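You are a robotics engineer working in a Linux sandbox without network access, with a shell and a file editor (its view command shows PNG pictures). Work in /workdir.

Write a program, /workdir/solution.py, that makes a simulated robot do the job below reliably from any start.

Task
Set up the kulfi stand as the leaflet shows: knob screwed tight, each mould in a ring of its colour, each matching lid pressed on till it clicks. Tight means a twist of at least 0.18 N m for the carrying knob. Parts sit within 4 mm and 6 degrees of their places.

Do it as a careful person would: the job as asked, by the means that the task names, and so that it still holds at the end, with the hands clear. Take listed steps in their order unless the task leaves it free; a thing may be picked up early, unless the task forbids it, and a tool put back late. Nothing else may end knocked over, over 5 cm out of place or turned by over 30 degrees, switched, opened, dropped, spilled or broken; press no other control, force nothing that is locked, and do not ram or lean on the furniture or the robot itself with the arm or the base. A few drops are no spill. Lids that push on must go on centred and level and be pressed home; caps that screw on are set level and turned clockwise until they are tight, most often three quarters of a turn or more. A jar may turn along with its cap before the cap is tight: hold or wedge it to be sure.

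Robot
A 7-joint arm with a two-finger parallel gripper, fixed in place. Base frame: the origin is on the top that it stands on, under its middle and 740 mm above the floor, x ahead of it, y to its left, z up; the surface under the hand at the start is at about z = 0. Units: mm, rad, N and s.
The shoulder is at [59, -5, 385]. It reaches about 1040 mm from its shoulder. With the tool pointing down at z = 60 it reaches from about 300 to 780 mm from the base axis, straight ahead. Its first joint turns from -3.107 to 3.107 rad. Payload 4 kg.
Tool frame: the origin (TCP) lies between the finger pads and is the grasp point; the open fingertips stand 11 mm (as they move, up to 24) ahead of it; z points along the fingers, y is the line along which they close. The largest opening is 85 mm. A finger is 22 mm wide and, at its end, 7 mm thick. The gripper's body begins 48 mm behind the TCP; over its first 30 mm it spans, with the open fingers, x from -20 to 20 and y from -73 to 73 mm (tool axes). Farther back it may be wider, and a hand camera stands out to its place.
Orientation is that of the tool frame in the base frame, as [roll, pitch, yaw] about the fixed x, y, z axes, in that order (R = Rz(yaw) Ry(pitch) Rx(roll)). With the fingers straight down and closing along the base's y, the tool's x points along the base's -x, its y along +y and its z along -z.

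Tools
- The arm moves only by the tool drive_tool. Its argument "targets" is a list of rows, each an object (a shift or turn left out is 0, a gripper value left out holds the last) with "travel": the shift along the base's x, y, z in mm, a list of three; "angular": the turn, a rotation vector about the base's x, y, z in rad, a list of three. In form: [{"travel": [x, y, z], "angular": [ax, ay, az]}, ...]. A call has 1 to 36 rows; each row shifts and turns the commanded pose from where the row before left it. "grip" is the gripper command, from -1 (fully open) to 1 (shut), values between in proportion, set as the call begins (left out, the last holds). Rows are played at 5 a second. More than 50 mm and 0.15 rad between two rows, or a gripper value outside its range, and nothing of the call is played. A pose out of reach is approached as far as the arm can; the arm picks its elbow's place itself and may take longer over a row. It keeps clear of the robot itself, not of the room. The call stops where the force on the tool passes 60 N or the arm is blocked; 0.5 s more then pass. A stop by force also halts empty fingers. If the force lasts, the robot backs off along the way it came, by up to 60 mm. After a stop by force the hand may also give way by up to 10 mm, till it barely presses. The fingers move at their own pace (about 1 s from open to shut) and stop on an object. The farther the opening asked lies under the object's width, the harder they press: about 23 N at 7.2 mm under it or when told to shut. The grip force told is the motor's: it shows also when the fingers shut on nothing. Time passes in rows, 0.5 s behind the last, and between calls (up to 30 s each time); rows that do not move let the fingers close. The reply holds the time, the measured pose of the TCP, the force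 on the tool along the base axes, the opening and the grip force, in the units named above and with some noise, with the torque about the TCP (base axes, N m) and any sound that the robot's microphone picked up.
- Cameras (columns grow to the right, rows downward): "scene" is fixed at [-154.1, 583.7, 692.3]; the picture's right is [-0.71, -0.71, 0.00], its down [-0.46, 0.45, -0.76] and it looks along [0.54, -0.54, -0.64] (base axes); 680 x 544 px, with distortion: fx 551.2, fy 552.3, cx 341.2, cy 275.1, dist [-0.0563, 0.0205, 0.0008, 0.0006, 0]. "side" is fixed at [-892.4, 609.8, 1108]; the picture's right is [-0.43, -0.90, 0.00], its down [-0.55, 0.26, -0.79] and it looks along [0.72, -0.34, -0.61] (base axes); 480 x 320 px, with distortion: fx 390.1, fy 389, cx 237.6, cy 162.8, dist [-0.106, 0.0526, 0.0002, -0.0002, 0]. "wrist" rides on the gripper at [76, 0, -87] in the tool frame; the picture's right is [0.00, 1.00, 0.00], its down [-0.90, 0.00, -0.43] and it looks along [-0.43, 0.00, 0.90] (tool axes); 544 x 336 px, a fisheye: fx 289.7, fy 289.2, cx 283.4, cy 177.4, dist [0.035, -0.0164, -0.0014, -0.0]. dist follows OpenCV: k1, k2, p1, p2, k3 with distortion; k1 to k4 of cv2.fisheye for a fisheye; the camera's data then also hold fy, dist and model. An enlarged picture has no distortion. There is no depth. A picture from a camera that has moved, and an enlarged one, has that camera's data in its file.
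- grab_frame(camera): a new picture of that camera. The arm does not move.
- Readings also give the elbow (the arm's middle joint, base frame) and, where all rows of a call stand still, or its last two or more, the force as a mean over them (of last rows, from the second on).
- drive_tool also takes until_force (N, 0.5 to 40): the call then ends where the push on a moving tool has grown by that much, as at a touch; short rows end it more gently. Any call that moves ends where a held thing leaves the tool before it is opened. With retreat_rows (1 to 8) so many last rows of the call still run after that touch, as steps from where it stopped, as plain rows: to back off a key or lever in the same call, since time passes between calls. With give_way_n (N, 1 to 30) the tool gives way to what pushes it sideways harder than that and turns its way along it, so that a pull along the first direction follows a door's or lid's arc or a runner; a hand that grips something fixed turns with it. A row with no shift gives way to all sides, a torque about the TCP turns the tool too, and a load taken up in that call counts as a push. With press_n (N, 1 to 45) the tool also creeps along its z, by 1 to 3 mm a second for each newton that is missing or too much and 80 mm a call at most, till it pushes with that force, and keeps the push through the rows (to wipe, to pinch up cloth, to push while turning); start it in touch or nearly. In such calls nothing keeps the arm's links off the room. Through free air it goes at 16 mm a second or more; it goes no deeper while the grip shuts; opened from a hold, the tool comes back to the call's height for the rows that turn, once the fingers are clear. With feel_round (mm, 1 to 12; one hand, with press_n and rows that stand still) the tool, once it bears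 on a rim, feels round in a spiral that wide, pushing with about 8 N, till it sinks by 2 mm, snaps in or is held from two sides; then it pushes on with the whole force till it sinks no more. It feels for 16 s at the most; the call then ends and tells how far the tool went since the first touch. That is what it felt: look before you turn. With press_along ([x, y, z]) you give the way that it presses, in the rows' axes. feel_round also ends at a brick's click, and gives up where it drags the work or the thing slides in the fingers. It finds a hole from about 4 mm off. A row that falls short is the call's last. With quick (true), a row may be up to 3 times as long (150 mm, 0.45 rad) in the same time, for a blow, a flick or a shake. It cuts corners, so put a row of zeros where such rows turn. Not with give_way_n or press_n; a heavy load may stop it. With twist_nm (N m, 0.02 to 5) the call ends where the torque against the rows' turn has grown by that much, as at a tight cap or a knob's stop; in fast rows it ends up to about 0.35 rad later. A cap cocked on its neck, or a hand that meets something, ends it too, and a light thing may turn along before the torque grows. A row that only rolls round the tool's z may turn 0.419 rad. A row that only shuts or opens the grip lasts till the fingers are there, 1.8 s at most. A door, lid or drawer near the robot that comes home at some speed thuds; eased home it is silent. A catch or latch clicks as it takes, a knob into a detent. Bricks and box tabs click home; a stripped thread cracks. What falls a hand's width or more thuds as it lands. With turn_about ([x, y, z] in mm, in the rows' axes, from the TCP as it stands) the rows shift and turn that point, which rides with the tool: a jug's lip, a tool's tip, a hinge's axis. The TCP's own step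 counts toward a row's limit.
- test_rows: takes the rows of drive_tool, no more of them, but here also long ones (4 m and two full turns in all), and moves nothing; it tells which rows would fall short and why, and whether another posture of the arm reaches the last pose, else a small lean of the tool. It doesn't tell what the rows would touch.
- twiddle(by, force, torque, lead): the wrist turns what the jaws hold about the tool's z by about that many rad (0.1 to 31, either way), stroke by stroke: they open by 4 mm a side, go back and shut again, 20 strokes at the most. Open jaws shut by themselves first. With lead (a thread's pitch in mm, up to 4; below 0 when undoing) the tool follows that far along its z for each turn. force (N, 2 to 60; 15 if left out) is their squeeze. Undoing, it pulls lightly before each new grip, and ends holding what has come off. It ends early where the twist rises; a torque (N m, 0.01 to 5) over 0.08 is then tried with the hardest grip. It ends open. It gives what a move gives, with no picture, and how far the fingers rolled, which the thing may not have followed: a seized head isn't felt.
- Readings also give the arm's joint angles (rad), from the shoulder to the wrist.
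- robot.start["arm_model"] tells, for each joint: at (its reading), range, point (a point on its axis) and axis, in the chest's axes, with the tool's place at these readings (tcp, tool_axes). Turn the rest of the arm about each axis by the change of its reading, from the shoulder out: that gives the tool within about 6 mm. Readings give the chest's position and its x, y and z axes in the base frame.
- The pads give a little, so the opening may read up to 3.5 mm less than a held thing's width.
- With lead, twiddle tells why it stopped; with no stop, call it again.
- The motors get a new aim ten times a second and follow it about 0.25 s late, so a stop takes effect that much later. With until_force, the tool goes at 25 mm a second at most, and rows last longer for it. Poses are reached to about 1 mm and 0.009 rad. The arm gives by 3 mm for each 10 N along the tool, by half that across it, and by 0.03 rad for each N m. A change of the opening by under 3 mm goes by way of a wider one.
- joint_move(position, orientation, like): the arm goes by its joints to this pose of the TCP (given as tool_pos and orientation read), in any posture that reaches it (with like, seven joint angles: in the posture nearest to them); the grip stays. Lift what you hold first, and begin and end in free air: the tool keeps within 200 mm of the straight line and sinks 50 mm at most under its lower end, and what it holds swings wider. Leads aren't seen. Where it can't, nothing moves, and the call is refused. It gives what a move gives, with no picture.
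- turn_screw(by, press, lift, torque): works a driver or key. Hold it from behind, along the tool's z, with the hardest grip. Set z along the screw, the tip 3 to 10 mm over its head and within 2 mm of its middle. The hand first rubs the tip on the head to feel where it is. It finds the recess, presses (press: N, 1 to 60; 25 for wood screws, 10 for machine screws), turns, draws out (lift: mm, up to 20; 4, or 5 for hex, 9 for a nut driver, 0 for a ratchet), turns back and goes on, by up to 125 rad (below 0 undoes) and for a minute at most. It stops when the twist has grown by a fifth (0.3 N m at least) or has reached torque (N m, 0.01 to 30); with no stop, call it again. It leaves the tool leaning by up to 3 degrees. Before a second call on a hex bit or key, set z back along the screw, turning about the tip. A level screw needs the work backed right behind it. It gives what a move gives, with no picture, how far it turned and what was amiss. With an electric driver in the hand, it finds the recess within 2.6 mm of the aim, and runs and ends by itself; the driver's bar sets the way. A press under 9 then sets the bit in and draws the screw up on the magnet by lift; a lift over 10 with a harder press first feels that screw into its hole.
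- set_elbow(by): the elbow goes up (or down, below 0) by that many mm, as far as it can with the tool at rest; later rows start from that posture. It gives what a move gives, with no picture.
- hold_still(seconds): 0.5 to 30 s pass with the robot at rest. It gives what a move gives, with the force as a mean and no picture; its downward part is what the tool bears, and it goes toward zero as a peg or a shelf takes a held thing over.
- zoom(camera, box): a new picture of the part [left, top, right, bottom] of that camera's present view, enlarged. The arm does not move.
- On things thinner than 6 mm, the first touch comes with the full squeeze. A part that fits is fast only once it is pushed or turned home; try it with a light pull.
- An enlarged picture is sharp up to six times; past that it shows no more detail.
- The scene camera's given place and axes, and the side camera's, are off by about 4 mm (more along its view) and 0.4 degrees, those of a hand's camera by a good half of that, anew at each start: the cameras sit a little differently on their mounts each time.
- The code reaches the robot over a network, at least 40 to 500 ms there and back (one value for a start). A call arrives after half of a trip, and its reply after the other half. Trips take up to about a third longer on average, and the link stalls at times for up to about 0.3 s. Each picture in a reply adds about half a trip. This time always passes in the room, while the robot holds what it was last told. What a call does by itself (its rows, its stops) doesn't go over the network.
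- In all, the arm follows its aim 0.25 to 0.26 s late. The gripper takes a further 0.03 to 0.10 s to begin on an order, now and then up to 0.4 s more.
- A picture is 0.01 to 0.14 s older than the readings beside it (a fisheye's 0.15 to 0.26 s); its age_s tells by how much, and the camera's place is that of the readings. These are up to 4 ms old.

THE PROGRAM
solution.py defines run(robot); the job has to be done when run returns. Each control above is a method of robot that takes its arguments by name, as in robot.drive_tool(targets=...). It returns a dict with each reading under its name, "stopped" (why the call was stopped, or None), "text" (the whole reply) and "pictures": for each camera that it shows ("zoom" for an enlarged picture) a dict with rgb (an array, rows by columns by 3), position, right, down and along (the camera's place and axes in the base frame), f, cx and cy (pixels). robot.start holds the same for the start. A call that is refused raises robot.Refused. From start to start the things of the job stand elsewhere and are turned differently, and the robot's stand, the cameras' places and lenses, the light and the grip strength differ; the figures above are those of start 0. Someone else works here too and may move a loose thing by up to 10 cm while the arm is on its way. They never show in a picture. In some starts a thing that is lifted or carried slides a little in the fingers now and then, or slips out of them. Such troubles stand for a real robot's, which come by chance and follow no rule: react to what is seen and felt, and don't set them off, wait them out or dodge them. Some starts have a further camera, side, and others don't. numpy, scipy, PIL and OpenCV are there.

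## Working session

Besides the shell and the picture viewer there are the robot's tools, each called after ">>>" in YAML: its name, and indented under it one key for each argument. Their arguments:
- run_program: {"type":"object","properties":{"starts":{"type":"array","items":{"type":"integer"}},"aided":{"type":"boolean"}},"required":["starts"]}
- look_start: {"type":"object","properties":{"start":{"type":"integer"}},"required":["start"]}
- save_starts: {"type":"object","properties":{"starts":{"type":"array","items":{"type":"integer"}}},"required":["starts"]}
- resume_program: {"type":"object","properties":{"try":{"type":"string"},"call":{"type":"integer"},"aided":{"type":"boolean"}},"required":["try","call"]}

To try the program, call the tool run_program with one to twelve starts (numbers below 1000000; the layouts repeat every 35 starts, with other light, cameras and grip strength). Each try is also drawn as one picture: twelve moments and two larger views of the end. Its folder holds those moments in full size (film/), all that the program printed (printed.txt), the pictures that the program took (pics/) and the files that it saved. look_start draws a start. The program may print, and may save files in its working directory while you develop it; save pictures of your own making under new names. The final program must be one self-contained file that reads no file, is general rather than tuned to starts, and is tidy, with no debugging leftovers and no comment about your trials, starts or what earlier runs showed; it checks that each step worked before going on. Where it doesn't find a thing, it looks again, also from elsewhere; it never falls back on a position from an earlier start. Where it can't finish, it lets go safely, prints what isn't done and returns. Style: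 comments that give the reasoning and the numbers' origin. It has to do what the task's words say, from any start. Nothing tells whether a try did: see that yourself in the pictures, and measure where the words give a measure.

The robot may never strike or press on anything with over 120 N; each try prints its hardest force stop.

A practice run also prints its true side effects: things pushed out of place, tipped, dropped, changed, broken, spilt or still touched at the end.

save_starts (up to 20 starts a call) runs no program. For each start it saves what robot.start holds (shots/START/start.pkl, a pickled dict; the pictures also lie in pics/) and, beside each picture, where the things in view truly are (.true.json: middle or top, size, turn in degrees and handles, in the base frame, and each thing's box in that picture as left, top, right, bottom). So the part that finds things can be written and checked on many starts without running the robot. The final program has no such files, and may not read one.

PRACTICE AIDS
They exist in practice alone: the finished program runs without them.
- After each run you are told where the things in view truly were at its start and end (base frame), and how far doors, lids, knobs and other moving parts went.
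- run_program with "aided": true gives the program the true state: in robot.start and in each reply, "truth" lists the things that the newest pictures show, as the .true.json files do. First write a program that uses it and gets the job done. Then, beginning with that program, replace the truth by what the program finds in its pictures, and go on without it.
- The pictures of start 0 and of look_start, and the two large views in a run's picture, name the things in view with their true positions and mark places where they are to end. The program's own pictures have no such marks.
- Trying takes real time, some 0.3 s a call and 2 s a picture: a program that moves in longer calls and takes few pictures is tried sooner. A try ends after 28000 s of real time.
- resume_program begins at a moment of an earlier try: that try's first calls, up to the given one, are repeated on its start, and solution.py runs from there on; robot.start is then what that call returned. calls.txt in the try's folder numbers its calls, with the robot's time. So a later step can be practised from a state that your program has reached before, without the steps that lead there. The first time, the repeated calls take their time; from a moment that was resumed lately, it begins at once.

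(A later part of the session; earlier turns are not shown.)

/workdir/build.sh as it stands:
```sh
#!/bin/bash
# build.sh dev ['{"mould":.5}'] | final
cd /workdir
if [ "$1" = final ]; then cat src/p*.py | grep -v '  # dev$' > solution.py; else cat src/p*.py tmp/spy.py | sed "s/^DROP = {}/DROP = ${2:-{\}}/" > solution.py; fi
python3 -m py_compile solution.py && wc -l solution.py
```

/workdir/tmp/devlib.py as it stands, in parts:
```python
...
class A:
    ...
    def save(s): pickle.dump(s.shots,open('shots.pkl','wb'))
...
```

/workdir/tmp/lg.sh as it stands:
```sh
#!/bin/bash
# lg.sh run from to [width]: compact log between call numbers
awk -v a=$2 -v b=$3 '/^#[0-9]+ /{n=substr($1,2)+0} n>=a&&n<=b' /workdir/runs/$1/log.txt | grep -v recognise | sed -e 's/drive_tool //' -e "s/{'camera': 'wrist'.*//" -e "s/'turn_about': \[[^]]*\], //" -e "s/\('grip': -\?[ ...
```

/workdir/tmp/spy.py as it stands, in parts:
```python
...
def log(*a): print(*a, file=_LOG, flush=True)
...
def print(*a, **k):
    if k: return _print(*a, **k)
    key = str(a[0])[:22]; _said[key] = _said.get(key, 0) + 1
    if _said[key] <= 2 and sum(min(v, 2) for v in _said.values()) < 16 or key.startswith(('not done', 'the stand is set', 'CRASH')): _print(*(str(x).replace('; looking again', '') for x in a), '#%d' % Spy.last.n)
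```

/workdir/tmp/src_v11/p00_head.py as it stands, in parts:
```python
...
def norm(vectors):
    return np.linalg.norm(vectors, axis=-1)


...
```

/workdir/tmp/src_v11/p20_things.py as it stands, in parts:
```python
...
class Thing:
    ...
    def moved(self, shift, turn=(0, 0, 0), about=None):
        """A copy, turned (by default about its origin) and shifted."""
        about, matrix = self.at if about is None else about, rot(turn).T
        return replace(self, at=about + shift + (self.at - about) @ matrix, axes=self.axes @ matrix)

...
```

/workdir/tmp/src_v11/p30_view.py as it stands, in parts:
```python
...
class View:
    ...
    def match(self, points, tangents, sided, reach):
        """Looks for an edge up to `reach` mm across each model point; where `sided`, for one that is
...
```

```bash
cd /workdir/tmp && python3 - <<'EOF'
import glob,re,numpy as np,collections
for pat in ('037','044','045'):
  S=collections.Counter(); E=[]
  for f in sorted(glob.glob(f'/workdir/runs/{pat}_*/log.txt')):
    kind=None; feel=0; peck=0; rec={}
    for l in open(f):
        m=re.match(r'   held (?:\w+ )?(\w+) moved.*err \[(.*?)\]',l)
        if m: kind=m[1]; feel=peck=0; rec={'h':np.array(eval(m[2]))[:3]}
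        m=re.match(r'   fitted \w+ mould.*err \[(.*?)\]',l)
        if m and kind=='lid': rec['m']=np.array(eval(m[1]))[:3]
        if l.startswith('   feel'): feel=1
        if l.startswith('   peck'): peck=1
        if l.startswith('   inserted'):
            S[kind,'n']+=1; S[kind,'feel']+=feel or peck
            if kind=='lid' and 'm' in rec: E.append((np.linalg.norm((rec['h']-rec['m'])[:2]),feel))
        if l.startswith('TROUBLE') and 'did not go home' in l: S[kind,'fail']+=1
  print(pat,{k:[S[k,x] for x in ('n','feel','fail')] for k in ('spacer','rack','knob','mould','lid')})
  E=np.array(E); print('  lid rel err by feel',[np.percentile(E[E[:,1]==k,0],[50,90]).round(1) for k in (0,1)])
EOF
for r in 125:35 128:51 126:64 127:50; do s=${r%:*}; n=${r#*:}; ./lg.sh 045_start$s $n $((n+6)) 120 | grep "seen.*\(rack\|spacer\)"; done
```

```text
037 {'spacer': [12, 4, 0], 'rack': [12, 1, 0], 'knob': [12, 1, 0], 'mould': [73, 4, 1], 'lid': [73, 39, 1]}
  lid rel err by feel [array([0.8, 1.2]), array([0.9, 2.2])]
044 {'spacer': [12, 3, 1], 'rack': [11, 0, 0], 'knob': [11, 0, 0], 'mould': [78, 15, 12], 'lid': [70, 38, 4]}
  lid rel err by feel [array([0.9, 1.2]), array([1.2, 2. ])]
045 {'spacer': [13, 4, 1], 'rack': [12, 0, 0], 'knob': [12, 0, 0], 'mould': [72, 0, 0], 'lid': [74, 33, 2]}
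  lid rel err by feel [array([0.7, 1.1]), array([1.1, 1.6])]
   seen white spacer [ 730.25 -108.19    0.  ] shift 69.2 err [1.2, 0.8, 0.0]
   seen rack [241.14 116.03   0.  ] shift 63.6 err [0.1, 1.0, 0.0, -0.4]
   seen rack [335.46 203.52   0.  ] shift 90.3 err [2.5, -0.5, 0.0, 0.2]
```

```bash
cd /workdir && ./build.sh final && python3 tmp/unused.py; awk 'length>120' solution.py; grep -n "dev\b\|truth\|log(" solution.py; cp solution.py tmp/final_v11.py; md5sum solution.py
```

```text
2001 solution.py
unused def run
no doc: ['__init__', 'misfits', 'attempt', '__init__', 'attempt']
410:        image = cv2.GaussianBlur(np.log(picture["rgb"].astype(np.float32) + 14), (0, 0), 0.6)
1103:        merit = np.where(gap > 1, 8 * np.log(np.clip(gap, 1, 16)), -np.inf) + 15 * np.minimum(slack, 0.35) \
18f5a18ef76a546d6d8909c72a223b22  solution.py
```

>>> run_program:
  starts: [129,130,131,132,133,134,135,136,137,138,139,140]
  aided: false

```text
start 129: the program ran to its end; ended at 679 s after 351 calls; force stops 0; side effects: none; picture: runs/046_start129/film.png
truly, at the start (base frame, mm): kulfi stand middle [453.0, -59.0, 44.0], turned -44.0 degrees; spacer tube middle [537.0, 127.0, 18.0], turned -41.0 degrees; ring rack middle [268.0, 78.0, 15.0], turned -17.0 degrees; kulfi mould middle [577.0, -138.0, 40.0], turned 56.0 degrees; kulfi mould middle [557.0, 37.0, 40.0], turned -10.0 degrees; kulfi mould middle [668.0, -47.0, 40.0], turned 156.0 degrees; kulfi mould middle [624.0, -214.0, 40.0], turned 136.0 degrees; kulfi mould middle [806.0, -30.0, 40.0], turned 151.0 degrees; kulfi mould middle [854.0, -115.0, 40.0], turned 116.0 degrees; carrying knob middle [502.0, 158.0, 29.0], turned -37.0 degrees; mould lid middle [758.0, -139.0, 7.0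], turned 130.0 degrees; mould lid middle [581.0, -269.0, 7.0], turned 168.0 degrees; mould lid middle [382.0, -215.0, 7.0], turned -143.0 degrees; mould lid middle [443.0, -373.0, 7.0], turned -84.0 degrees; mould lid middle [508.0, -213.0, 7.0], turned 53.0 degrees; mould lid middle [655.0, -307.0, 7.0], turned 111.0 degrees
truly, at the end (base frame, mm): kulfi stand middle [453.0, -59.0, 44.0], turned -44.0 degrees; spacer tube middle [453.0, -58.0, 25.0], turned -41.0 degrees; ring rack middle [452.0, -58.0, 58.0], turned -44.0 degrees; kulfi mould middle [408.0, -16.0, 47.0], turned 115.0 degrees; kulfi mould middle [512.0, -41.0, 47.0], turned -27.0 degrees; kulfi mould middle [438.0, -119.0, 47.0], turned 158.0 degrees; kulfi mould middle [498.0, -100.0, 47.0], turned 166.0 degrees; kulfi mould middle [393.0, -75.0, 47.0], turned -180.0 degrees; kulfi mould middle [468.0, 3.0, 47.0], turned 49.0 degrees; carrying knob middle [452.0, -58.0, 101.0], turned -53.0 degrees; mould lid middle [408.0, -16.0, 84.0], turned 86.0 degrees; mould lid middle [393.0, -75.0, 84.0], turned -65.0 degrees; mould lid middle [438.0, -119.0, 84.0], turned -149.0 degrees; mould lid middle [498.0, -100.0, 84.0], turned -82.0 degrees; mould lid middle [512.0, -41.0, 84.0], turned 44.0 degrees; mould lid middle [468.0, 3.0, 84.0], turned 78.0 degrees
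the stand is set up

start 130: the program ran to its end; ended at 684 s after 382 calls; force stops 0; side effects: none; picture: runs/046_start130/film.png
truly, at the start (base frame, mm): kulfi stand middle [432.0, -85.0, 44.0], turned -45.0 degrees; spacer tube middle [666.0, -99.0, 18.0], turned -110.0 degrees; ring rack middle [308.0, 141.0, 15.0], turned -41.0 degrees; kulfi mould middle [442.0, -301.0, 40.0], turned 45.0 degrees; kulfi mould middle [584.0, -174.0, 40.0], turned -111.0 degrees; kulfi mould middle [558.0, -304.0, 40.0], turned -148.0 degrees; kulfi mould middle [645.0, -213.0, 40.0], turned 139.0 degrees; kulfi mould middle [718.0, -47.0, 40.0], turned -121.0 degrees; kulfi mould middle [549.0, -10.0, 40.0], turned 72.0 degrees; carrying knob middle [508.0, 74.0, 29.0], turned 172.0 degrees; mould lid middle [332.0, -264.0, 7.0], turned 152.0 degrees; mould lid middle [295.0, -157.0, 7.0], turned -12.0 degrees; mould lid middle [726.0, -240.0, 7.0], turned -37.0 degrees; mould lid middle [507.0, -220.0, 7.0], turned 113.0 degrees; mould lid middle [812.0, -69.0, 7.0], turned 39.0 degrees; mould lid middle [666.0, -311.0, 7.0], turned 35.0 degrees
truly, at the end (base frame, mm): kulfi stand middle [432.0, -87.0, 44.0], turned -47.0 degrees; spacer tube middle [432.0, -87.0, 25.0], turned -115.0 degrees; ring rack middle [432.0, -86.0, 58.0], turned -47.0 degrees; kulfi mould middle [389.0, -40.0, 47.0], turned 108.0 degrees; kulfi mould middle [493.0, -73.0, 47.0], turned -170.0 degrees; kulfi mould middle [450.0, -27.0, 47.0], turned -152.0 degrees; kulfi mould middle [475.0, -131.0, 47.0], turned 140.0 degrees; kulfi mould middle [370.0, -100.0, 47.0], turned 173.0 degrees; kulfi mould middle [412.0, -146.0, 47.0], turned 74.0 degrees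; carrying knob middle [432.0, -87.0, 101.0], turned 154.0 degrees; mould lid middle [389.0, -40.0, 84.0], turned -161.0 degrees; mould lid middle [493.0, -73.0, 84.0], turned -26.0 degrees; mould lid middle [450.0, -27.0, 84.0], turned -74.0 degrees; mould lid middle [475.0, -131.0, 84.0], turned 122.0 degrees; mould lid middle [370.0, -100.0, 84.0], turned 34.0 degrees; mould lid middle [412.0, -146.0, 84.0], turned -12.0 degrees
the stand is set up

start 131: the program ran to its end; ended at 699 s after 383 calls; force stops 0; side effects: none; picture: runs/046_start131/film.png
truly, at the start (base frame, mm): kulfi stand middle [500.0, -90.0, 44.0], turned -50.0 degrees; spacer tube middle [656.0, 6.0, 18.0], turned -131.0 degrees; ring rack middle [408.0, 158.0, 15.0], turned -21.0 degrees; kulfi mould middle [628.0, -289.0, 40.0], turned -97.0 degrees; kulfi mould middle [767.0, -44.0, 40.0], turned 61.0 degrees; kulfi mould middle [758.0, -158.0, 40.0], turned -23.0 degrees; kulfi mould middle [529.0, -397.0, 40.0], turned 59.0 degrees; kulfi mould middle [903.0, -91.0, 40.0], turned -153.0 degrees; kulfi mould middle [671.0, -140.0, 40.0], turned 44.0 degrees; carrying knob middle [691.0, -76.0, 29.0], turned 94.0 degrees; mould lid middle [574.0, -240.0, 7.0], turned -56.0 degrees; mould lid middle [742.0, -277.0, 7.0], turned 120.0 degrees; mould lid middle [648.0, -391.0, 7.0], turned 166.0 degrees; mould lid middle [353.0, -218.0, 7.0], turned -112.0 degrees; mould lid middle [423.0, -321.0, 7.0], turned -66.0 degrees; mould lid middle [866.0, -167.0, 7.0], turned -150.0 degrees
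truly, at the end (base frame, mm): kulfi stand middle [554.0, -80.0, 44.0], turned -52.0 degrees; spacer tube middle [554.0, -79.0, 25.0], turned -133.0 degrees; ring rack middle [554.0, -80.0, 58.0], turned -52.0 degrees; kulfi mould middle [516.0, -31.0, 47.0], turned -29.0 degrees; kulfi mould middle [615.0, -72.0, 47.0], turned 43.0 degrees; kulfi mould middle [578.0, -22.0, 47.0], turned 38.0 degrees; kulfi mould middle [592.0, -129.0, 47.0], turned 33.0 degrees; kulfi mould middle [493.0, -88.0, 47.0], turned -114.0 degrees; kulfi mould middle [529.0, -137.0, 47.0], turned 41.0 degrees; carrying knob middle [553.0, -79.0, 101.0], turned 77.0 degrees; mould lid middle [592.0, -129.0, 84.0], turned -30.0 degrees; mould lid middle [493.0, -88.0, 84.0], turned 48.0 degrees; mould lid middle [578.0, -22.0, 84.0], turned 130.0 degrees; mould lid middle [516.0, -31.0, 84.0], turned -110.0 degrees; mould lid middle [615.0, -72.0, 84.0], turned -69.0 degrees; mould lid middle [529.0, -137.0, 84.0], turned -155.0 degrees
the stand is set up

start 132: the program ran to its end; ended at 685 s after 351 calls; force stops 0; side effects: none; picture: runs/046_start132/film.png
truly, at the start (base frame, mm): kulfi stand middle [441.0, -160.0, 44.0], turned -43.0 degrees; spacer tube middle [277.0, -275.0, 18.0], turned 94.0 degrees; ring rack middle [315.0, 78.0, 15.0], turned -24.0 degrees; kulfi mould middle [544.0, -59.0, 40.0], turned -173.0 degrees; kulfi mould middle [589.0, -112.0, 40.0], turned -55.0 degrees; kulfi mould middle [751.0, -114.0, 40.0], turned -106.0 degrees; kulfi mould middle [640.0, -202.0, 40.0], turned -137.0 degrees; kulfi mould middle [814.0, -78.0, 40.0], turned -43.0 degrees; kulfi mould middle [716.0, -217.0, 40.0], turned 131.0 degrees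; carrying knob middle [516.0, 21.0, 29.0], turned 50.0 degrees; mould lid middle [357.0, -345.0, 7.0], turned -104.0 degrees; mould lid middle [488.0, -438.0, 7.0], turned -51.0 degrees; mould lid middle [565.0, -379.0, 7.0], turned -136.0 degrees; mould lid middle [525.0, -318.0, 7.0], turned 102.0 degrees; mould lid middle [309.0, -212.0, 7.0], turned -40.0 degrees; mould lid middle [672.0, -381.0, 7.0], turned -30.0 degrees
truly, at the end (base frame, mm): kulfi stand middle [507.0, -192.0, 44.0], turned -45.0 degrees; spacer tube middle [506.0, -192.0, 25.0], turned 93.0 degrees; ring rack middle [507.0, -191.0, 58.0], turned -45.0 degrees; kulfi mould middle [551.0, -235.0, 47.0], turned 136.0 degrees; kulfi mould middle [568.0, -176.0, 47.0], turned -85.0 degrees; kulfi mould middle [524.0, -131.0, 47.0], turned -99.0 degrees; kulfi mould middle [463.0, -147.0, 47.0], turned 177.0 degrees; kulfi mould middle [448.0, -207.0, 47.0], turned -59.0 degrees; kulfi mould middle [491.0, -251.0, 47.0], turned 67.0 degrees; carrying knob middle [507.0, -191.0, 101.0], turned 28.0 degrees; mould lid middle [463.0, -147.0, 84.0], turned -60.0 degrees; mould lid middle [568.0, -176.0, 84.0], turned -92.0 degrees; mould lid middle [524.0, -131.0, 84.0], turned -137.0 degrees; mould lid middle [551.0, -235.0, 84.0], turned 104.0 degrees; mould lid middle [448.0, -207.0, 84.0], turned -77.0 degrees; mould lid middle [491.0, -251.0, 84.0], turned -28.0 degrees
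the stand is set up

start 133: the program ran to its end; ended at 946 s after 433 calls; force stops 0; side effects: none; picture: runs/046_start133/film.png
truly, at the start (base frame, mm): kulfi stand middle [404.0, -47.0, 44.0], turned -45.0 degrees; spacer tube middle [464.0, 81.0, 18.0], turned 54.0 degrees; ring rack middle [303.0, 157.0, 15.0], turned -22.0 degrees; kulfi mould middle [460.0, -209.0, 40.0], turned 30.0 degrees; kulfi mould middle [826.0, -63.0, 40.0], turned -121.0 degrees; kulfi mould middle [651.0, 71.0, 40.0], turned 163.0 degrees; kulfi mould middle [581.0, -213.0, 40.0], turned -71.0 degrees; kulfi mould middle [663.0, -136.0, 40.0], turned 164.0 degrees; kulfi mould middle [706.0, -60.0, 40.0], turned -112.0 degrees; carrying knob middle [519.0, -129.0, 29.0], turned -44.0 degrees; mould lid middle [232.0, -40.0, 7.0], turned 136.0 degrees; mould lid middle [431.0, -291.0, 7.0], turned -164.0 degrees; mould lid middle [609.0, -302.0, 7.0], turned -118.0 degrees; mould lid middle [258.0, -194.0, 7.0], turned -119.0 degrees; mould lid middle [576.0, -23.0, 7.0], turned 83.0 degrees; mould lid middle [743.0, -174.0, 7.0], turned 60.0 degrees
truly, at the end (base frame, mm): kulfi stand middle [405.0, -47.0, 44.0], turned -46.0 degrees; spacer tube middle [405.0, -47.0, 25.0], turned 55.0 degrees; ring rack middle [405.0, -47.0, 58.0], turned -46.0 degrees; kulfi mould middle [448.0, -92.0, 47.0], turned 25.0 degrees; kulfi mould middle [344.0, -62.0, 47.0], turned 141.0 degrees; kulfi mould middle [389.0, -106.0, 47.0], turned 161.0 degrees; kulfi mould middle [362.0, -2.0, 47.0], turned -71.0 degrees; kulfi mould middle [465.0, -32.0, 47.0], turned 111.0 degrees; kulfi mould middle [421.0, 13.0, 47.0], turned -113.0 degrees; carrying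 knob middle [405.0, -47.0, 101.0], turned -78.0 degrees; mould lid middle [362.0, -2.0, 84.0], turned 133.0 degrees; mould lid middle [344.0, -62.0, 84.0], turned 161.0 degrees; mould lid middle [421.0, 13.0, 84.0], turned -155.0 degrees; mould lid middle [448.0, -92.0, 84.0], turned -15.0 degrees; mould lid middle [465.0, -32.0, 84.0], turned 109.0 degrees; mould lid middle [389.0, -106.0, 84.0], turned -100.0 degrees
the black knob is not between the fingers; looking again
the black knob is not where it was; looking again
the stand is set up

start 134: the program ran to its end; ended at 858 s after 434 calls; force stops 0; side effects: none; picture: runs/046_start134/film.png
truly, at the start (base frame, mm): kulfi stand middle [375.0, -71.0, 44.0], turned -45.0 degrees; spacer tube middle [323.0, -222.0, 18.0], turned 151.0 degrees; ring rack middle [209.0, 116.0, 15.0], turned -29.0 degrees; kulfi mould middle [565.0, -224.0, 40.0], turned 36.0 degrees; kulfi mould middle [610.0, -8.0, 40.0], turned -174.0 degrees; kulfi mould middle [543.0, 50.0, 40.0], turned -47.0 degrees; kulfi mould middle [507.0, -159.0, 40.0], turned 32.0 degrees; kulfi mould middle [609.0, -267.0, 40.0], turned 134.0 degrees; kulfi mould middle [364.0, 193.0, 40.0], turned -173.0 degrees; carrying knob middle [462.0, 17.0, 29.0], turned -117.0 degrees; mould lid middle [243.0, -264.0, 7.0], turned 106.0 degrees; mould lid middle [499.0, -276.0, 7.0], turned 178.0 degrees; mould lid middle [712.0, 24.0, 7.0], turned -36.0 degrees; mould lid middle [451.0, -213.0, 7.0], turned 51.0 degrees; mould lid middle [558.0, -58.0, 7.0], turned 36.0 degrees; mould lid middle [654.0, -92.0, 7.0], turned -80.0 degrees
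truly, at the end (base frame, mm): kulfi stand middle [375.0, -75.0, 44.0], turned -45.0 degrees; spacer tube middle [375.0, -75.0, 25.0], turned 150.0 degrees; ring rack middle [375.0, -74.0, 58.0], turned -45.0 degrees; kulfi mould middle [331.0, -31.0, 47.0], turned 93.0 degrees; kulfi mould middle [314.0, -89.0, 47.0], turned -118.0 degrees; kulfi mould middle [391.0, -15.0, 47.0], turned -49.0 degrees; kulfi mould middle [419.0, -117.0, 47.0], turned -34.0 degrees; kulfi mould middle [433.0, -59.0, 47.0], turned 42.0 degrees; kulfi mould middle [358.0, -135.0, 47.0], turned -132.0 degrees; carrying knob middle [374.0, -74.0, 101.0], turned -133.0 degrees; mould lid middle [419.0, -117.0, 84.0], turned 150.0 degrees; mould lid middle [314.0, -89.0, 84.0], turned 130.0 degrees; mould lid middle [391.0, -15.0, 84.0], turned 57.0 degrees; mould lid middle [331.0, -31.0, 84.0], turned 73.0 degrees; mould lid middle [433.0, -59.0, 84.0], turned -10.0 degrees; mould lid middle [358.0, -135.0, 84.0], turned -50.0 degrees
the green mould stands askew; putting it in anew
the stand is set up

start 135: the program ran to its end; ended at 753 s after 402 calls; force stops 0; side effects: none; picture: runs/046_start135/film.png
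truly, at the start (base frame, mm): kulfi stand middle [503.0, -82.0, 44.0], turned -44.0 degrees; spacer tube middle [352.0, -150.0, 18.0], turned 5.0 degrees; ring rack middle [314.0, 81.0, 15.0], turned -18.0 degrees; kulfi mould middle [569.0, -221.0, 40.0], turned -38.0 degrees; kulfi mould middle [663.0, -307.0, 40.0], turned 140.0 degrees; kulfi mould middle [584.0, 91.0, 40.0], turned -53.0 degrees; kulfi mould middle [498.0, -391.0, 40.0], turned 16.0 degrees; kulfi mould middle [844.0, -170.0, 40.0], turned 156.0 degrees; kulfi mould middle [669.0, -41.0, 40.0], turned -25.0 degrees; carrying knob middle [462.0, 192.0, 29.0], turned -23.0 degrees; mould lid middle [728.0, -225.0, 7.0], turned 154.0 degrees; mould lid middle [418.0, -312.0, 7.0], turned -29.0 degrees; mould lid middle [756.0, -114.0, 7.0], turned -101.0 degrees; mould lid middle [383.0, -237.0, 7.0], turned 160.0 degrees; mould lid middle [670.0, -164.0, 7.0], turned 168.0 degrees; mould lid middle [787.0, -271.0, 7.0], turned 114.0 degrees
truly, at the end (base frame, mm): kulfi stand middle [502.0, -84.0, 44.0], turned -49.0 degrees; spacer tube middle [502.0, -84.0, 25.0], turned 3.0 degrees; ring rack middle [501.0, -83.0, 58.0], turned -50.0 degrees; kulfi mould middle [541.0, -130.0, 47.0], turned -37.0 degrees; kulfi mould middle [441.0, -95.0, 47.0], turned 78.0 degrees; kulfi mould middle [481.0, -142.0, 47.0], turned -95.0 degrees; kulfi mould middle [461.0, -36.0, 47.0], turned -23.0 degrees; kulfi mould middle [562.0, -72.0, 47.0], turned 148.0 degrees; kulfi mould middle [523.0, -25.0, 47.0], turned -24.0 degrees; carrying knob middle [502.0, -84.0, 101.0], turned -44.0 degrees; mould lid middle [461.0, -36.0, 84.0], turned 9.0 degrees; mould lid middle [562.0, -72.0, 84.0], turned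 -64.0 degrees; mould lid middle [523.0, -25.0, 84.0], turned -50.0 degrees; mould lid middle [541.0, -130.0, 84.0], turned -172.0 degrees; mould lid middle [441.0, -95.0, 84.0], turned 117.0 degrees; mould lid middle [481.0, -142.0, 84.0], turned -125.0 degrees
the stand is set up

start 136: the program ran to its end; ended at 724 s after 387 calls; force stops 0; side effects: none; picture: runs/046_start136/film.png
truly, at the start (base frame, mm): kulfi stand middle [467.0, -50.0, 44.0], turned -45.0 degrees; spacer tube middle [723.0, -69.0, 18.0], turned -74.0 degrees; ring rack middle [235.0, 68.0, 15.0], turned -42.0 degrees; kulfi mould middle [898.0, -116.0, 40.0], turned -172.0 degrees; kulfi mould middle [643.0, -8.0, 40.0], turned 10.0 degrees; kulfi mould middle [671.0, -120.0, 40.0], turned 42.0 degrees; kulfi mould middle [575.0, -130.0, 40.0], turned -11.0 degrees; kulfi mould middle [644.0, -209.0, 40.0], turned -78.0 degrees; kulfi mould middle [881.0, -35.0, 40.0], turned 29.0 degrees; carrying knob middle [485.0, 116.0, 29.0], turned 104.0 degrees; mould lid middle [390.0, -277.0, 7.0], turned 19.0 degrees; mould lid middle [481.0, -251.0, 7.0], turned 10.0 degrees; mould lid middle [664.0, -338.0, 7.0], turned 80.0 degrees; mould lid middle [377.0, -379.0, 7.0], turned -122.0 degrees; mould lid middle [318.0, -120.0, 7.0], turned -124.0 degrees; mould lid middle [773.0, -174.0, 7.0], turned -103.0 degrees
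truly, at the end (base frame, mm): kulfi stand middle [467.0, -51.0, 44.0], turned -46.0 degrees; spacer tube middle [466.0, -50.0, 25.0], turned -82.0 degrees; ring rack middle [467.0, -51.0, 58.0], turned -47.0 degrees; kulfi mould middle [509.0, -96.0, 47.0], turned 44.0 degrees; kulfi mould middle [526.0, -37.0, 47.0], turned -44.0 degrees; kulfi mould middle [449.0, -111.0, 47.0], turned 44.0 degrees; kulfi mould middle [424.0, -5.0, 47.0], turned 23.0 degrees; kulfi mould middle [407.0, -66.0, 47.0], turned -83.0 degrees; kulfi mould middle [485.0, 9.0, 47.0], turned -73.0 degrees; carrying knob middle [466.0, -50.0, 101.0], turned 81.0 degrees; mould lid middle [509.0, -96.0, 84.0], turned 64.0 degrees; mould lid middle [526.0, -37.0, 84.0], turned 6.0 degrees; mould lid middle [449.0, -111.0, 84.0], turned 63.0 degrees; mould lid middle [424.0, -5.0, 84.0], turned -72.0 degrees; mould lid middle [407.0, -66.0, 84.0], turned -147.0 degrees; mould lid middle [485.0, 9.0, 84.0], turned -103.0 degrees
the stand is set up

start 137: the program ran to its end; ended at 815 s after 390 calls; force stops 0; side effects: none; picture: runs/046_start137/film.png
truly, at the start (base frame, mm): kulfi stand middle [311.0, -91.0, 44.0], turned -34.0 degrees; spacer tube middle [710.0, -89.0, 18.0], turned 14.0 degrees; ring rack middle [228.0, 229.0, 15.0], turned 53.0 degrees; kulfi mould middle [777.0, 56.0, 40.0], turned 134.0 degrees; kulfi mould middle [635.0, -129.0, 40.0], turned -90.0 degrees; kulfi mould middle [392.0, 57.0, 40.0], turned -22.0 degrees; kulfi mould middle [476.0, 52.0, 40.0], turned -48.0 degrees; kulfi mould middle [761.0, -163.0, 40.0], turned -30.0 degrees; kulfi mould middle [515.0, -12.0, 40.0], turned 12.0 degrees; carrying knob middle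 [433.0, 112.0, 29.0], turned -33.0 degrees; mould lid middle [516.0, -161.0, 7.0], turned -3.0 degrees; mould lid middle [398.0, -419.0, 7.0], turned 112.0 degrees; mould lid middle [601.0, 4.0, 7.0], turned -140.0 degrees; mould lid middle [417.0, -233.0, 7.0], turned -105.0 degrees; mould lid middle [537.0, -336.0, 7.0], turned -158.0 degrees; mould lid middle [614.0, -256.0, 7.0], turned -66.0 degrees
truly, at the end (base frame, mm): kulfi stand middle [313.0, -97.0, 44.0], turned -48.0 degrees; spacer tube middle [313.0, -97.0, 25.0], turned 4.0 degrees; ring rack middle [312.0, -97.0, 58.0], turned 72.0 degrees; kulfi mould middle [292.0, -156.0, 47.0], turned -167.0 degrees; kulfi mould middle [354.0, -144.0, 47.0], turned -86.0 degrees; kulfi mould middle [373.0, -84.0, 47.0], turned -62.0 degrees; kulfi mould middle [332.0, -37.0, 47.0], turned -116.0 degrees; kulfi mould middle [272.0, -50.0, 47.0], turned 179.0 degrees; kulfi mould middle [251.0, -109.0, 47.0], turned -72.0 degrees; carrying knob middle [313.0, -97.0, 101.0], turned -66.0 degrees; mould lid middle [292.0, -156.0, 84.0], turned -10.0 degrees; mould lid middle [272.0, -50.0, 84.0], turned 97.0 degrees; mould lid middle [373.0, -84.0, 84.0], turned 138.0 degrees; mould lid middle [332.0, -37.0, 84.0], turned -101.0 degrees; mould lid middle [354.0, -144.0, 84.0], turned 83.0 degrees; mould lid middle [251.0, -109.0, 84.0], turned -139.0 degrees
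the green lid did not go home; looking again
the stand is set up

start 138: the program ran to its end; ended at 961 s after 455 calls; force stops 0; side effects: none; picture: runs/046_start138/film.png
truly, at the start (base frame, mm): kulfi stand middle [432.0, -85.0, 44.0], turned -45.0 degrees; spacer tube middle [421.0, 163.0, 18.0], turned 172.0 degrees; ring rack middle [262.0, 106.0, 15.0], turned -25.0 degrees; kulfi mould middle [319.0, -249.0, 40.0], turned -150.0 degrees; kulfi mould middle [424.0, -276.0, 40.0], turned -34.0 degrees; kulfi mould middle [707.0, -218.0, 40.0], turned -31.0 degrees; kulfi mould middle [507.0, -248.0, 40.0], turned -42.0 degrees; kulfi mould middle [605.0, -57.0, 40.0], turned 125.0 degrees; kulfi mould middle [757.0, -160.0, 40.0], turned 62.0 degrees; carrying knob middle [638.0, -147.0, 29.0], turned -169.0 degrees; mould lid middle [562.0, -180.0, 7.0], turned 76.0 degrees; mould lid middle [480.0, -350.0, 7.0], turned -26.0 degrees; mould lid middle [671.0, -333.0, 7.0], turned 31.0 degrees; mould lid middle [601.0, -291.0, 7.0], turned -11.0 degrees; mould lid middle [779.0, 56.0, 7.0], turned 89.0 degrees; mould lid middle [551.0, -410.0, 7.0], turned -110.0 degrees
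truly, at the end (base frame, mm): kulfi stand middle [432.0, -85.0, 44.0], turned -45.0 degrees; spacer tube middle [432.0, -84.0, 25.0], turned 172.0 degrees; ring rack middle [431.0, -85.0, 58.0], turned -45.0 degrees; kulfi mould middle [387.0, -42.0, 47.0], turned -96.0 degrees; kulfi mould middle [491.0, -70.0, 47.0], turned -81.0 degrees; kulfi mould middle [415.0, -144.0, 47.0], turned -57.0 degrees; kulfi mould middle [475.0, -129.0, 47.0], turned 7.0 degrees; kulfi mould middle [370.0, -101.0, 47.0], turned 77.0 degrees; kulfi mould middle [448.0, -26.0, 47.0], turned 5.0 degrees; carrying knob middle [431.0, -85.0, 101.0], turned 171.0 degrees; mould lid middle [475.0, -129.0, 84.0], turned 79.0 degrees; mould lid middle [370.0, -101.0, 84.0], turned 3.0 degrees; mould lid middle [415.0, -144.0, 84.0], turned -128.0 degrees; mould lid middle [387.0, -42.0, 84.0], turned -115.0 degrees; mould lid middle [491.0, -70.0, 84.0], turned -165.0 degrees; mould lid middle [448.0, -26.0, 84.0], turned -171.0 degrees
the rack is not between the fingers; looking again
the rack is not where it was; looking again
the pink mould slipped out of the fingers; looking again
the pink mould was dropped
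the stand is set up

start 139: the program ran to its end; ended at 712 s after 361 calls; force stops 0; side effects: none; picture: runs/046_start139/film.png
truly, at the start (base frame, mm): kulfi stand middle [293.0, -263.0, 44.0], turned -91.0 degrees; spacer tube middle [449.0, -213.0, 18.0], turned 58.0 degrees; ring rack middle [295.0, -3.0, 15.0], turned -56.0 degrees; kulfi mould middle [377.0, -572.0, 40.0], turned -145.0 degrees; kulfi mould middle [339.0, -483.0, 40.0], turned -18.0 degrees; kulfi mould middle [201.0, -517.0, 40.0], turned -69.0 degrees; kulfi mould middle [471.0, -321.0, 40.0], turned -158.0 degrees; kulfi mould middle [449.0, -531.0, 40.0], turned -39.0 degrees; kulfi mould middle [321.0, -405.0, 40.0], turned 176.0 degrees; carrying knob middle [215.0, -421.0, 29.0], turned -81.0 degrees; mould lid middle [40.0, -339.0, 7.0], turned -71.0 degrees; mould lid middle [115.0, -449.0, 7.0], turned 66.0 degrees; mould lid middle [270.0, -488.0, 7.0], turned -84.0 degrees; mould lid middle [296.0, -598.0, 7.0], turned 25.0 degrees; mould lid middle [558.0, -466.0, 7.0], turned -126.0 degrees; mould lid middle [85.0, -231.0, 7.0], turned 166.0 degrees
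truly, at the end (base frame, mm): kulfi stand middle [294.0, -261.0, 44.0], turned -93.0 degrees; spacer tube middle [295.0, -261.0, 25.0], turned 59.0 degrees; ring rack middle [294.0, -261.0, 58.0], turned -32.0 degrees; kulfi mould middle [346.0, -295.0, 47.0], turned 132.0 degrees; kulfi mould middle [348.0, -232.0, 47.0], turned -14.0 degrees; kulfi mould middle [291.0, -323.0, 47.0], turned -11.0 degrees; kulfi mould middle [242.0, -228.0, 47.0], turned 136.0 degrees; kulfi mould middle [238.0, -290.0, 47.0], turned -36.0 degrees; kulfi mould middle [297.0, -198.0, 47.0], turned 178.0 degrees; carrying knob middle [294.0, -261.0, 101.0], turned -101.0 degrees; mould lid middle [346.0, -295.0, 84.0], turned -91.0 degrees; mould lid middle [238.0, -290.0, 84.0], turned 8.0 degrees; mould lid middle [297.0, -198.0, 84.0], turned -87.0 degrees; mould lid middle [242.0, -228.0, 84.0], turned -47.0 degrees; mould lid middle [348.0, -232.0, 84.0], turned 37.0 degrees; mould lid middle [291.0, -323.0, 84.0], turned 164.0 degrees
the stand is set up

start 140: the program ran to its end; ended at 842 s after 381 calls; force stops 0; side effects: none; picture: runs/046_start140/film.png
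truly, at the start (base frame, mm): kulfi stand middle [361.0, 56.0, 44.0], turned -45.0 degrees; spacer tube middle [523.0, 41.0, 18.0], turned 34.0 degrees; ring rack middle [166.0, 212.0, 15.0], turned -24.0 degrees; kulfi mould middle [363.0, -128.0, 40.0], turned 169.0 degrees; kulfi mould middle [611.0, 68.0, 40.0], turned -64.0 degrees; kulfi mould middle [677.0, 148.0, 40.0], turned -36.0 degrees; kulfi mould middle [742.0, 111.0, 40.0], turned -164.0 degrees; kulfi mould middle [723.0, -76.0, 40.0], turned 180.0 degrees; kulfi mould middle [589.0, -16.0, 40.0], turned -132.0 degrees; carrying knob middle [315.0, 350.0, 29.0], turned 73.0 degrees; mould lid middle [450.0, -55.0, 7.0], turned -62.0 degrees; mould lid middle [517.0, -104.0, 7.0], turned 72.0 degrees; mould lid middle [564.0, -180.0, 7.0], turned 92.0 degrees; mould lid middle [373.0, -276.0, 7.0], turned -172.0 degrees; mould lid middle [202.0, -25.0, 7.0], turned 175.0 degrees; mould lid middle [455.0, 192.0, 7.0], turned -15.0 degrees
truly, at the end (base frame, mm): kulfi stand middle [363.0, 54.0, 44.0], turned -47.0 degrees; spacer tube middle [363.0, 55.0, 25.0], turned 28.0 degrees; ring rack middle [363.0, 54.0, 58.0], turned -48.0 degrees; kulfi mould middle [321.0, 100.0, 47.0], turned 169.0 degrees; kulfi mould middle [423.0, 68.0, 47.0], turned -128.0 degrees; kulfi mould middle [382.0, 113.0, 47.0], turned -113.0 degrees; kulfi mould middle [404.0, 8.0, 47.0], turned -136.0 degrees; kulfi mould middle [303.0, 42.0, 47.0], turned 84.0 degrees; kulfi mould middle [345.0, -4.0, 47.0], turned -138.0 degrees; carrying knob middle [363.0, 55.0, 101.0], turned 56.0 degrees; mould lid middle [321.0, 100.0, 84.0], turned -63.0 degrees; mould lid middle [303.0, 42.0, 84.0], turned 103.0 degrees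; mould lid middle [382.0, 113.0, 84.0], turned 64.0 degrees; mould lid middle [404.0, 8.0, 84.0], turned 73.0 degrees; mould lid middle [423.0, 68.0, 84.0], turned 173.0 degrees; mould lid middle [345.0, -4.0, 84.0], turned -11.0 degrees
the rack is not between the fingers; looking again
the rack is not where it was; looking again
the stand is set up
```

```bash
cd /workdir && ls runs/046_start129 runs/046_start129/film runs/046_start129/pics | head -40; ls runs/046_start129/pics | tail -4; ls tmp/*.py | grep -i -E "end|col" 
```

```text
runs/046_start129:
calls.txt
film
film.png
pics
printed.txt
solution.py

runs/046_start129/film:
00_0s.png
01_25s.png
02_62s.png
03_94s.png
04_121s.png
05_155s.png
06_205s.png
07_263s.png
08_333s.png
09_420s.png
10_552s.png
11_679s.png

runs/046_start129/pics:
000_scene.json
000_scene.png
000_side.json
000_side.png
000_wrist.json
000_wrist.png
003_wrist.json
003_wrist.png
006_wrist.json
006_wrist.png
008_wrist.json
008_wrist.png
010_wrist.json
010_wrist.png
013_wrist.json
013_wrist.png
016_wrist.json
389_zoom.json
389_zoom.png
396_zoom.json
396_zoom.png
```

```bash
cd /workdir/tmp && cat > ends.py <<'EOF'
import sys,glob,numpy as np
from PIL import Image,ImageDraw
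ds=sorted(glob.glob(f'/workdir/runs/{sys.argv[1]}_*')); W,H=380,290
out=Image.new('RGB',(W*4,H*((len(ds)+3)//4)))
for i,d in enumerate(ds):
    im=Image.open(sorted(glob.glob(d+'/pics/*_zoom.png'))[-1]).convert('RGB'); a=np.asarray(im).astype(float); a=np.clip(a*(170/np.percentile(a,80)),0,255).astype(np.uint8)
    im=Image.fromarray(a); im.thumbnail((W,H)); ImageDraw.Draw(im).text((4,4),d.split('_')[-1],fill=(0,0,255)); out.paste(im,(i%4*W,i//4*H))
out.save('v.png')
EOF
python3 ends.py 046
```

```text
(no output)
```

View /workdir/tmp/v.png

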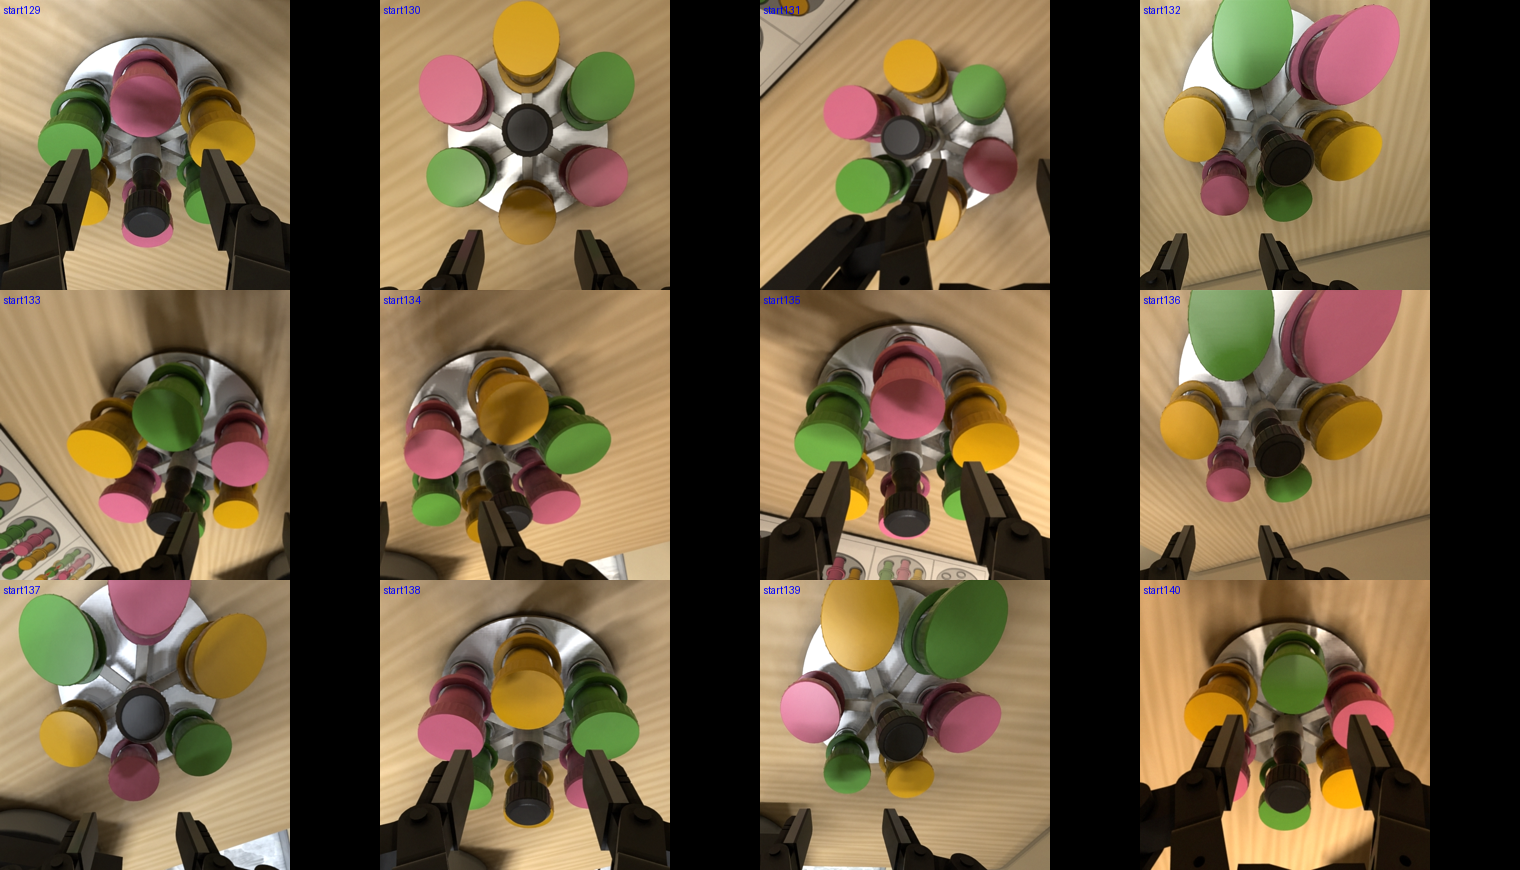

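```bash
cd /workdir
grep -n "zoom" runs/046_start134/calls.txt | sed -n 16,40p | cut -c1-90; ls runs/046_start134/pics/*_zoom.png | sed 's/.*\///' | tr '\n' ' '
```

```text
191:191 376.3 s zoom
200:200 395.3 s zoom
208:208 408.4 s zoom
217:217 427.9 s zoom
227:227 443.1 s zoom
236:236 462.0 s zoom
246:246 477.2 s zoom
257:257 495.1 s zoom
267:267 510.0 s zoom
269:269 514.2 s zoom
271:271 519.0 s zoom
273:273 523.8 s zoom
293:293 579.6 s zoom
295:295 584.4 s zoom
297:297 589.2 s zoom
307:307 613.1 s zoom
315:315 626.4 s zoom
317:317 629.0 s zoom
319:319 633.8 s zoom
321:321 638.5 s zoom
331:331 664.2 s zoom
342:342 684.9 s zoom
352:352 704.9 s zoom
363:363 721.5 s zoom
373:373 741.1 s zoom
027_zoom.png 031_zoom.png 035_zoom.png 049_zoom.png 058_zoom.png 071_zoom.png 082_zoom.png 094_zoom.png 180_zoom.png 182_zoom.png 184_zoom.png 187_zoom.png 198_zoom.png 205_zoom.png 214_zoom.png 225_zoom.png 235_zoom.png 244_zoom.png 253_zoom.png 264_zoom.png 274_zoom.png 285_zoom.png 296_zoom.png 307_zoom.png 309_zoom.png 311_zoom.png 313_zoom.png 335_zoom.png 337_zoom.png 339_zoom.png 350_zoom.png 358_zoom.png 360_zoom.png 363_zoom.png 365_zoom.png 375_zoom.png 387_zoom.png 397_zoom.png 409_zoom.png 419_zoom.png 427_zoom.png 436_zoom.png 442_zoom.png 452_zoom.png 463_zoom.png 474_zoom.png 482_zoom.png 
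```

```bash
cd /workdir/tmp && python3 - <<'EOF'
from PIL import Image
import numpy as np
out=Image.new('RGB',(1500,1000))
for i,n in enumerate((309,311,313,360,363,365)):
    a=np.asarray(Image.open(f'/workdir/runs/046_start134/pics/{n}_zoom.png').convert('RGB')).astype(float); im=Image.fromarray(np.clip(a*(180/np.percentile(a,80)),0,255).astype(np.uint8)); k=500/max(im.size); out.paste(im.resize((int(im.width*k),int(im.height*k))),(i%3*500,i//3*500))
out.save('v.png')
EOF
```

```text
(no output)
```

View /workdir/tmp/v.png

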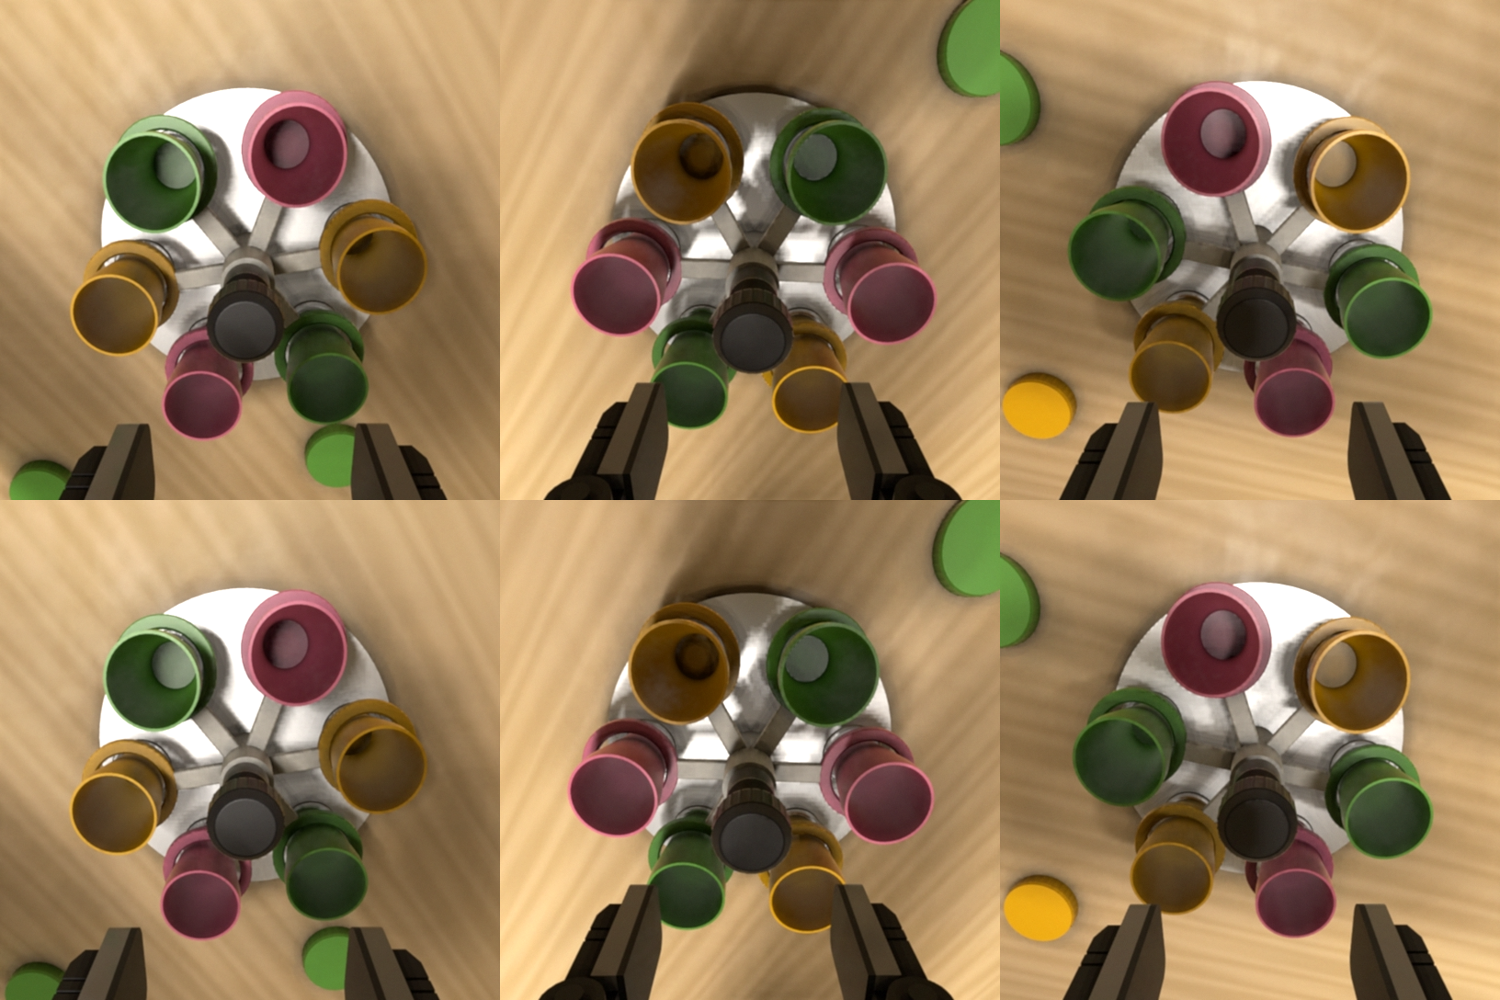

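```bash
cd /workdir && grep -n -B1 -A12 "DROP" tmp/spy.py | sed -n 1,45p | cut -c1-220; ./build.sh dev '{"spacer":0.5,"rack":0.3,"knob":0.5,"mould":0.15,"lid":0.2}'
```

```text
4-np.set_printoptions(precision=2, suppress=True, linewidth=200)
5:DROP = {}
6-_LOG = open('log.txt', 'w')
7-def log(*a): print(*a, file=_LOG, flush=True)
8-_SKIP = ('stopped','text','time','tool_pos','orientation','force','wrist_torque','opening','finger_force','joint angles','elbow',"joints allow a turn about the tool's z of",'chest position','chest axes','truth','pictur
9-class Spy:
10-    def __init__(s, robot):
11-        s.robot, s.start, s.Refused, s.n = robot, robot.start, robot.Refused, 0; Spy.last = s
12-        s.out = open('calls.pkl', 'wb'); s.truth = robot.start.get('truth'); s.keep('start', {}, robot.start)
13-    def keep(s, name, kw, r):
14-        q = dict(r); q['pictures'] = {c: {k: v for k, v in p.items() if k != 'rgb'} for c, p in (r.get('pictures') or {}).items()}
15-        _pickle.dump((name, kw, q), s.out); s.out.flush()
16-    busy, armed, dropped = False, None, 0
17-    rng = np.random.default_rng()
--
22-        if 'until_force' in kw or 'twist_nm' in kw or len(kw['targets']) < 7 or 'press_n' in kw: return
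23:        if s.armed is None: s.armed = s.rng.random() < DROP.get(job.held.kind.name, 0) and s.dropped < 7
24-        if not s.armed: return
25-        ks = np.arange(1, len(kw['targets']) - 1)
26:        if DROP.get('near'):
27-            P = job.arm.tcp + np.cumsum([t['travel'] for t in kw['targets']], 0)[ks - 1]
28-            ks = ks[norm((P - job.bench.stand.at)[:, :2]) < 100]
29-            if not len(ks) or job.tries == 0 or job.regripped: return
30-        s.busy, s.armed = True, False; s.dropped += 1
31-        k = int(s.rng.choice(ks))
32-        r = s.drive_tool(targets=kw['targets'][:k])
33-        y = Rotation.from_euler('xyz', r['orientation']).as_matrix()[:, 1]
34-        if r['tool_pos'][2] - job.held.kind.height > 40:
35-            tilt = s.rng.uniform(-0.3, 0.5 if job.held.kind is not LID else 1.2) * (job.held.kind is not RACK)
36:            if DROP.get('near'): tilt = s.rng.uniform(-0.15, 0.25) * (job.held.kind is not RACK)
37-            s.drive_tool(targets=[{'angular': (y * tilt / 9).tolist()}] * 9)
38-        s.drive_tool(targets=[{}], grip=1 - 2 * (r['opening'] + 14) / 85)
39-        s.drive_tool(targets=[{}] * 5)
40:        r = dict(s.drive_tool(targets=[{}], grip=1.0)); r['stopped'] = 'INJECTED DROP of ' + str(job.held) + ' at ' + str(r['tool_pos'])
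41-        s.busy = False
42-        return r
43-    def __getattr__(s, name):
44-        def call(**kw):
45:            if name == 'drive_tool' and DROP and (r := s.inject(kw)): return r
46-            r = getattr(s.robot, name)(**kw); s.n += 1; s.keep(name, kw, r)
47-            if r.get('truth'): s.truth = r['truth']
48-            o = {k: v for k, v in kw.items() if k != 'targets'}
49-            if 'targets' in kw: o['n'] = len(kw['targets']); o['d'] = np.round(np.sum([t.get('travel',[0,0,0]) for t in kw['targets']], 0), 1).tolist()
50-            if 'tool_pos' in r and name not in ('zoom', 'grab_frame'):
51-                log(f'#{s.n}', name, o, 't', r['time'], r['tool_pos'], 'F', r['force'], 'Mz', r['wrist_torque'][2], 'w', r['opening'], 'q', np.round(r['joint angles'], 1), r['stopped'] or '', {k: v for k, v in r.items
2118 solution.py
```

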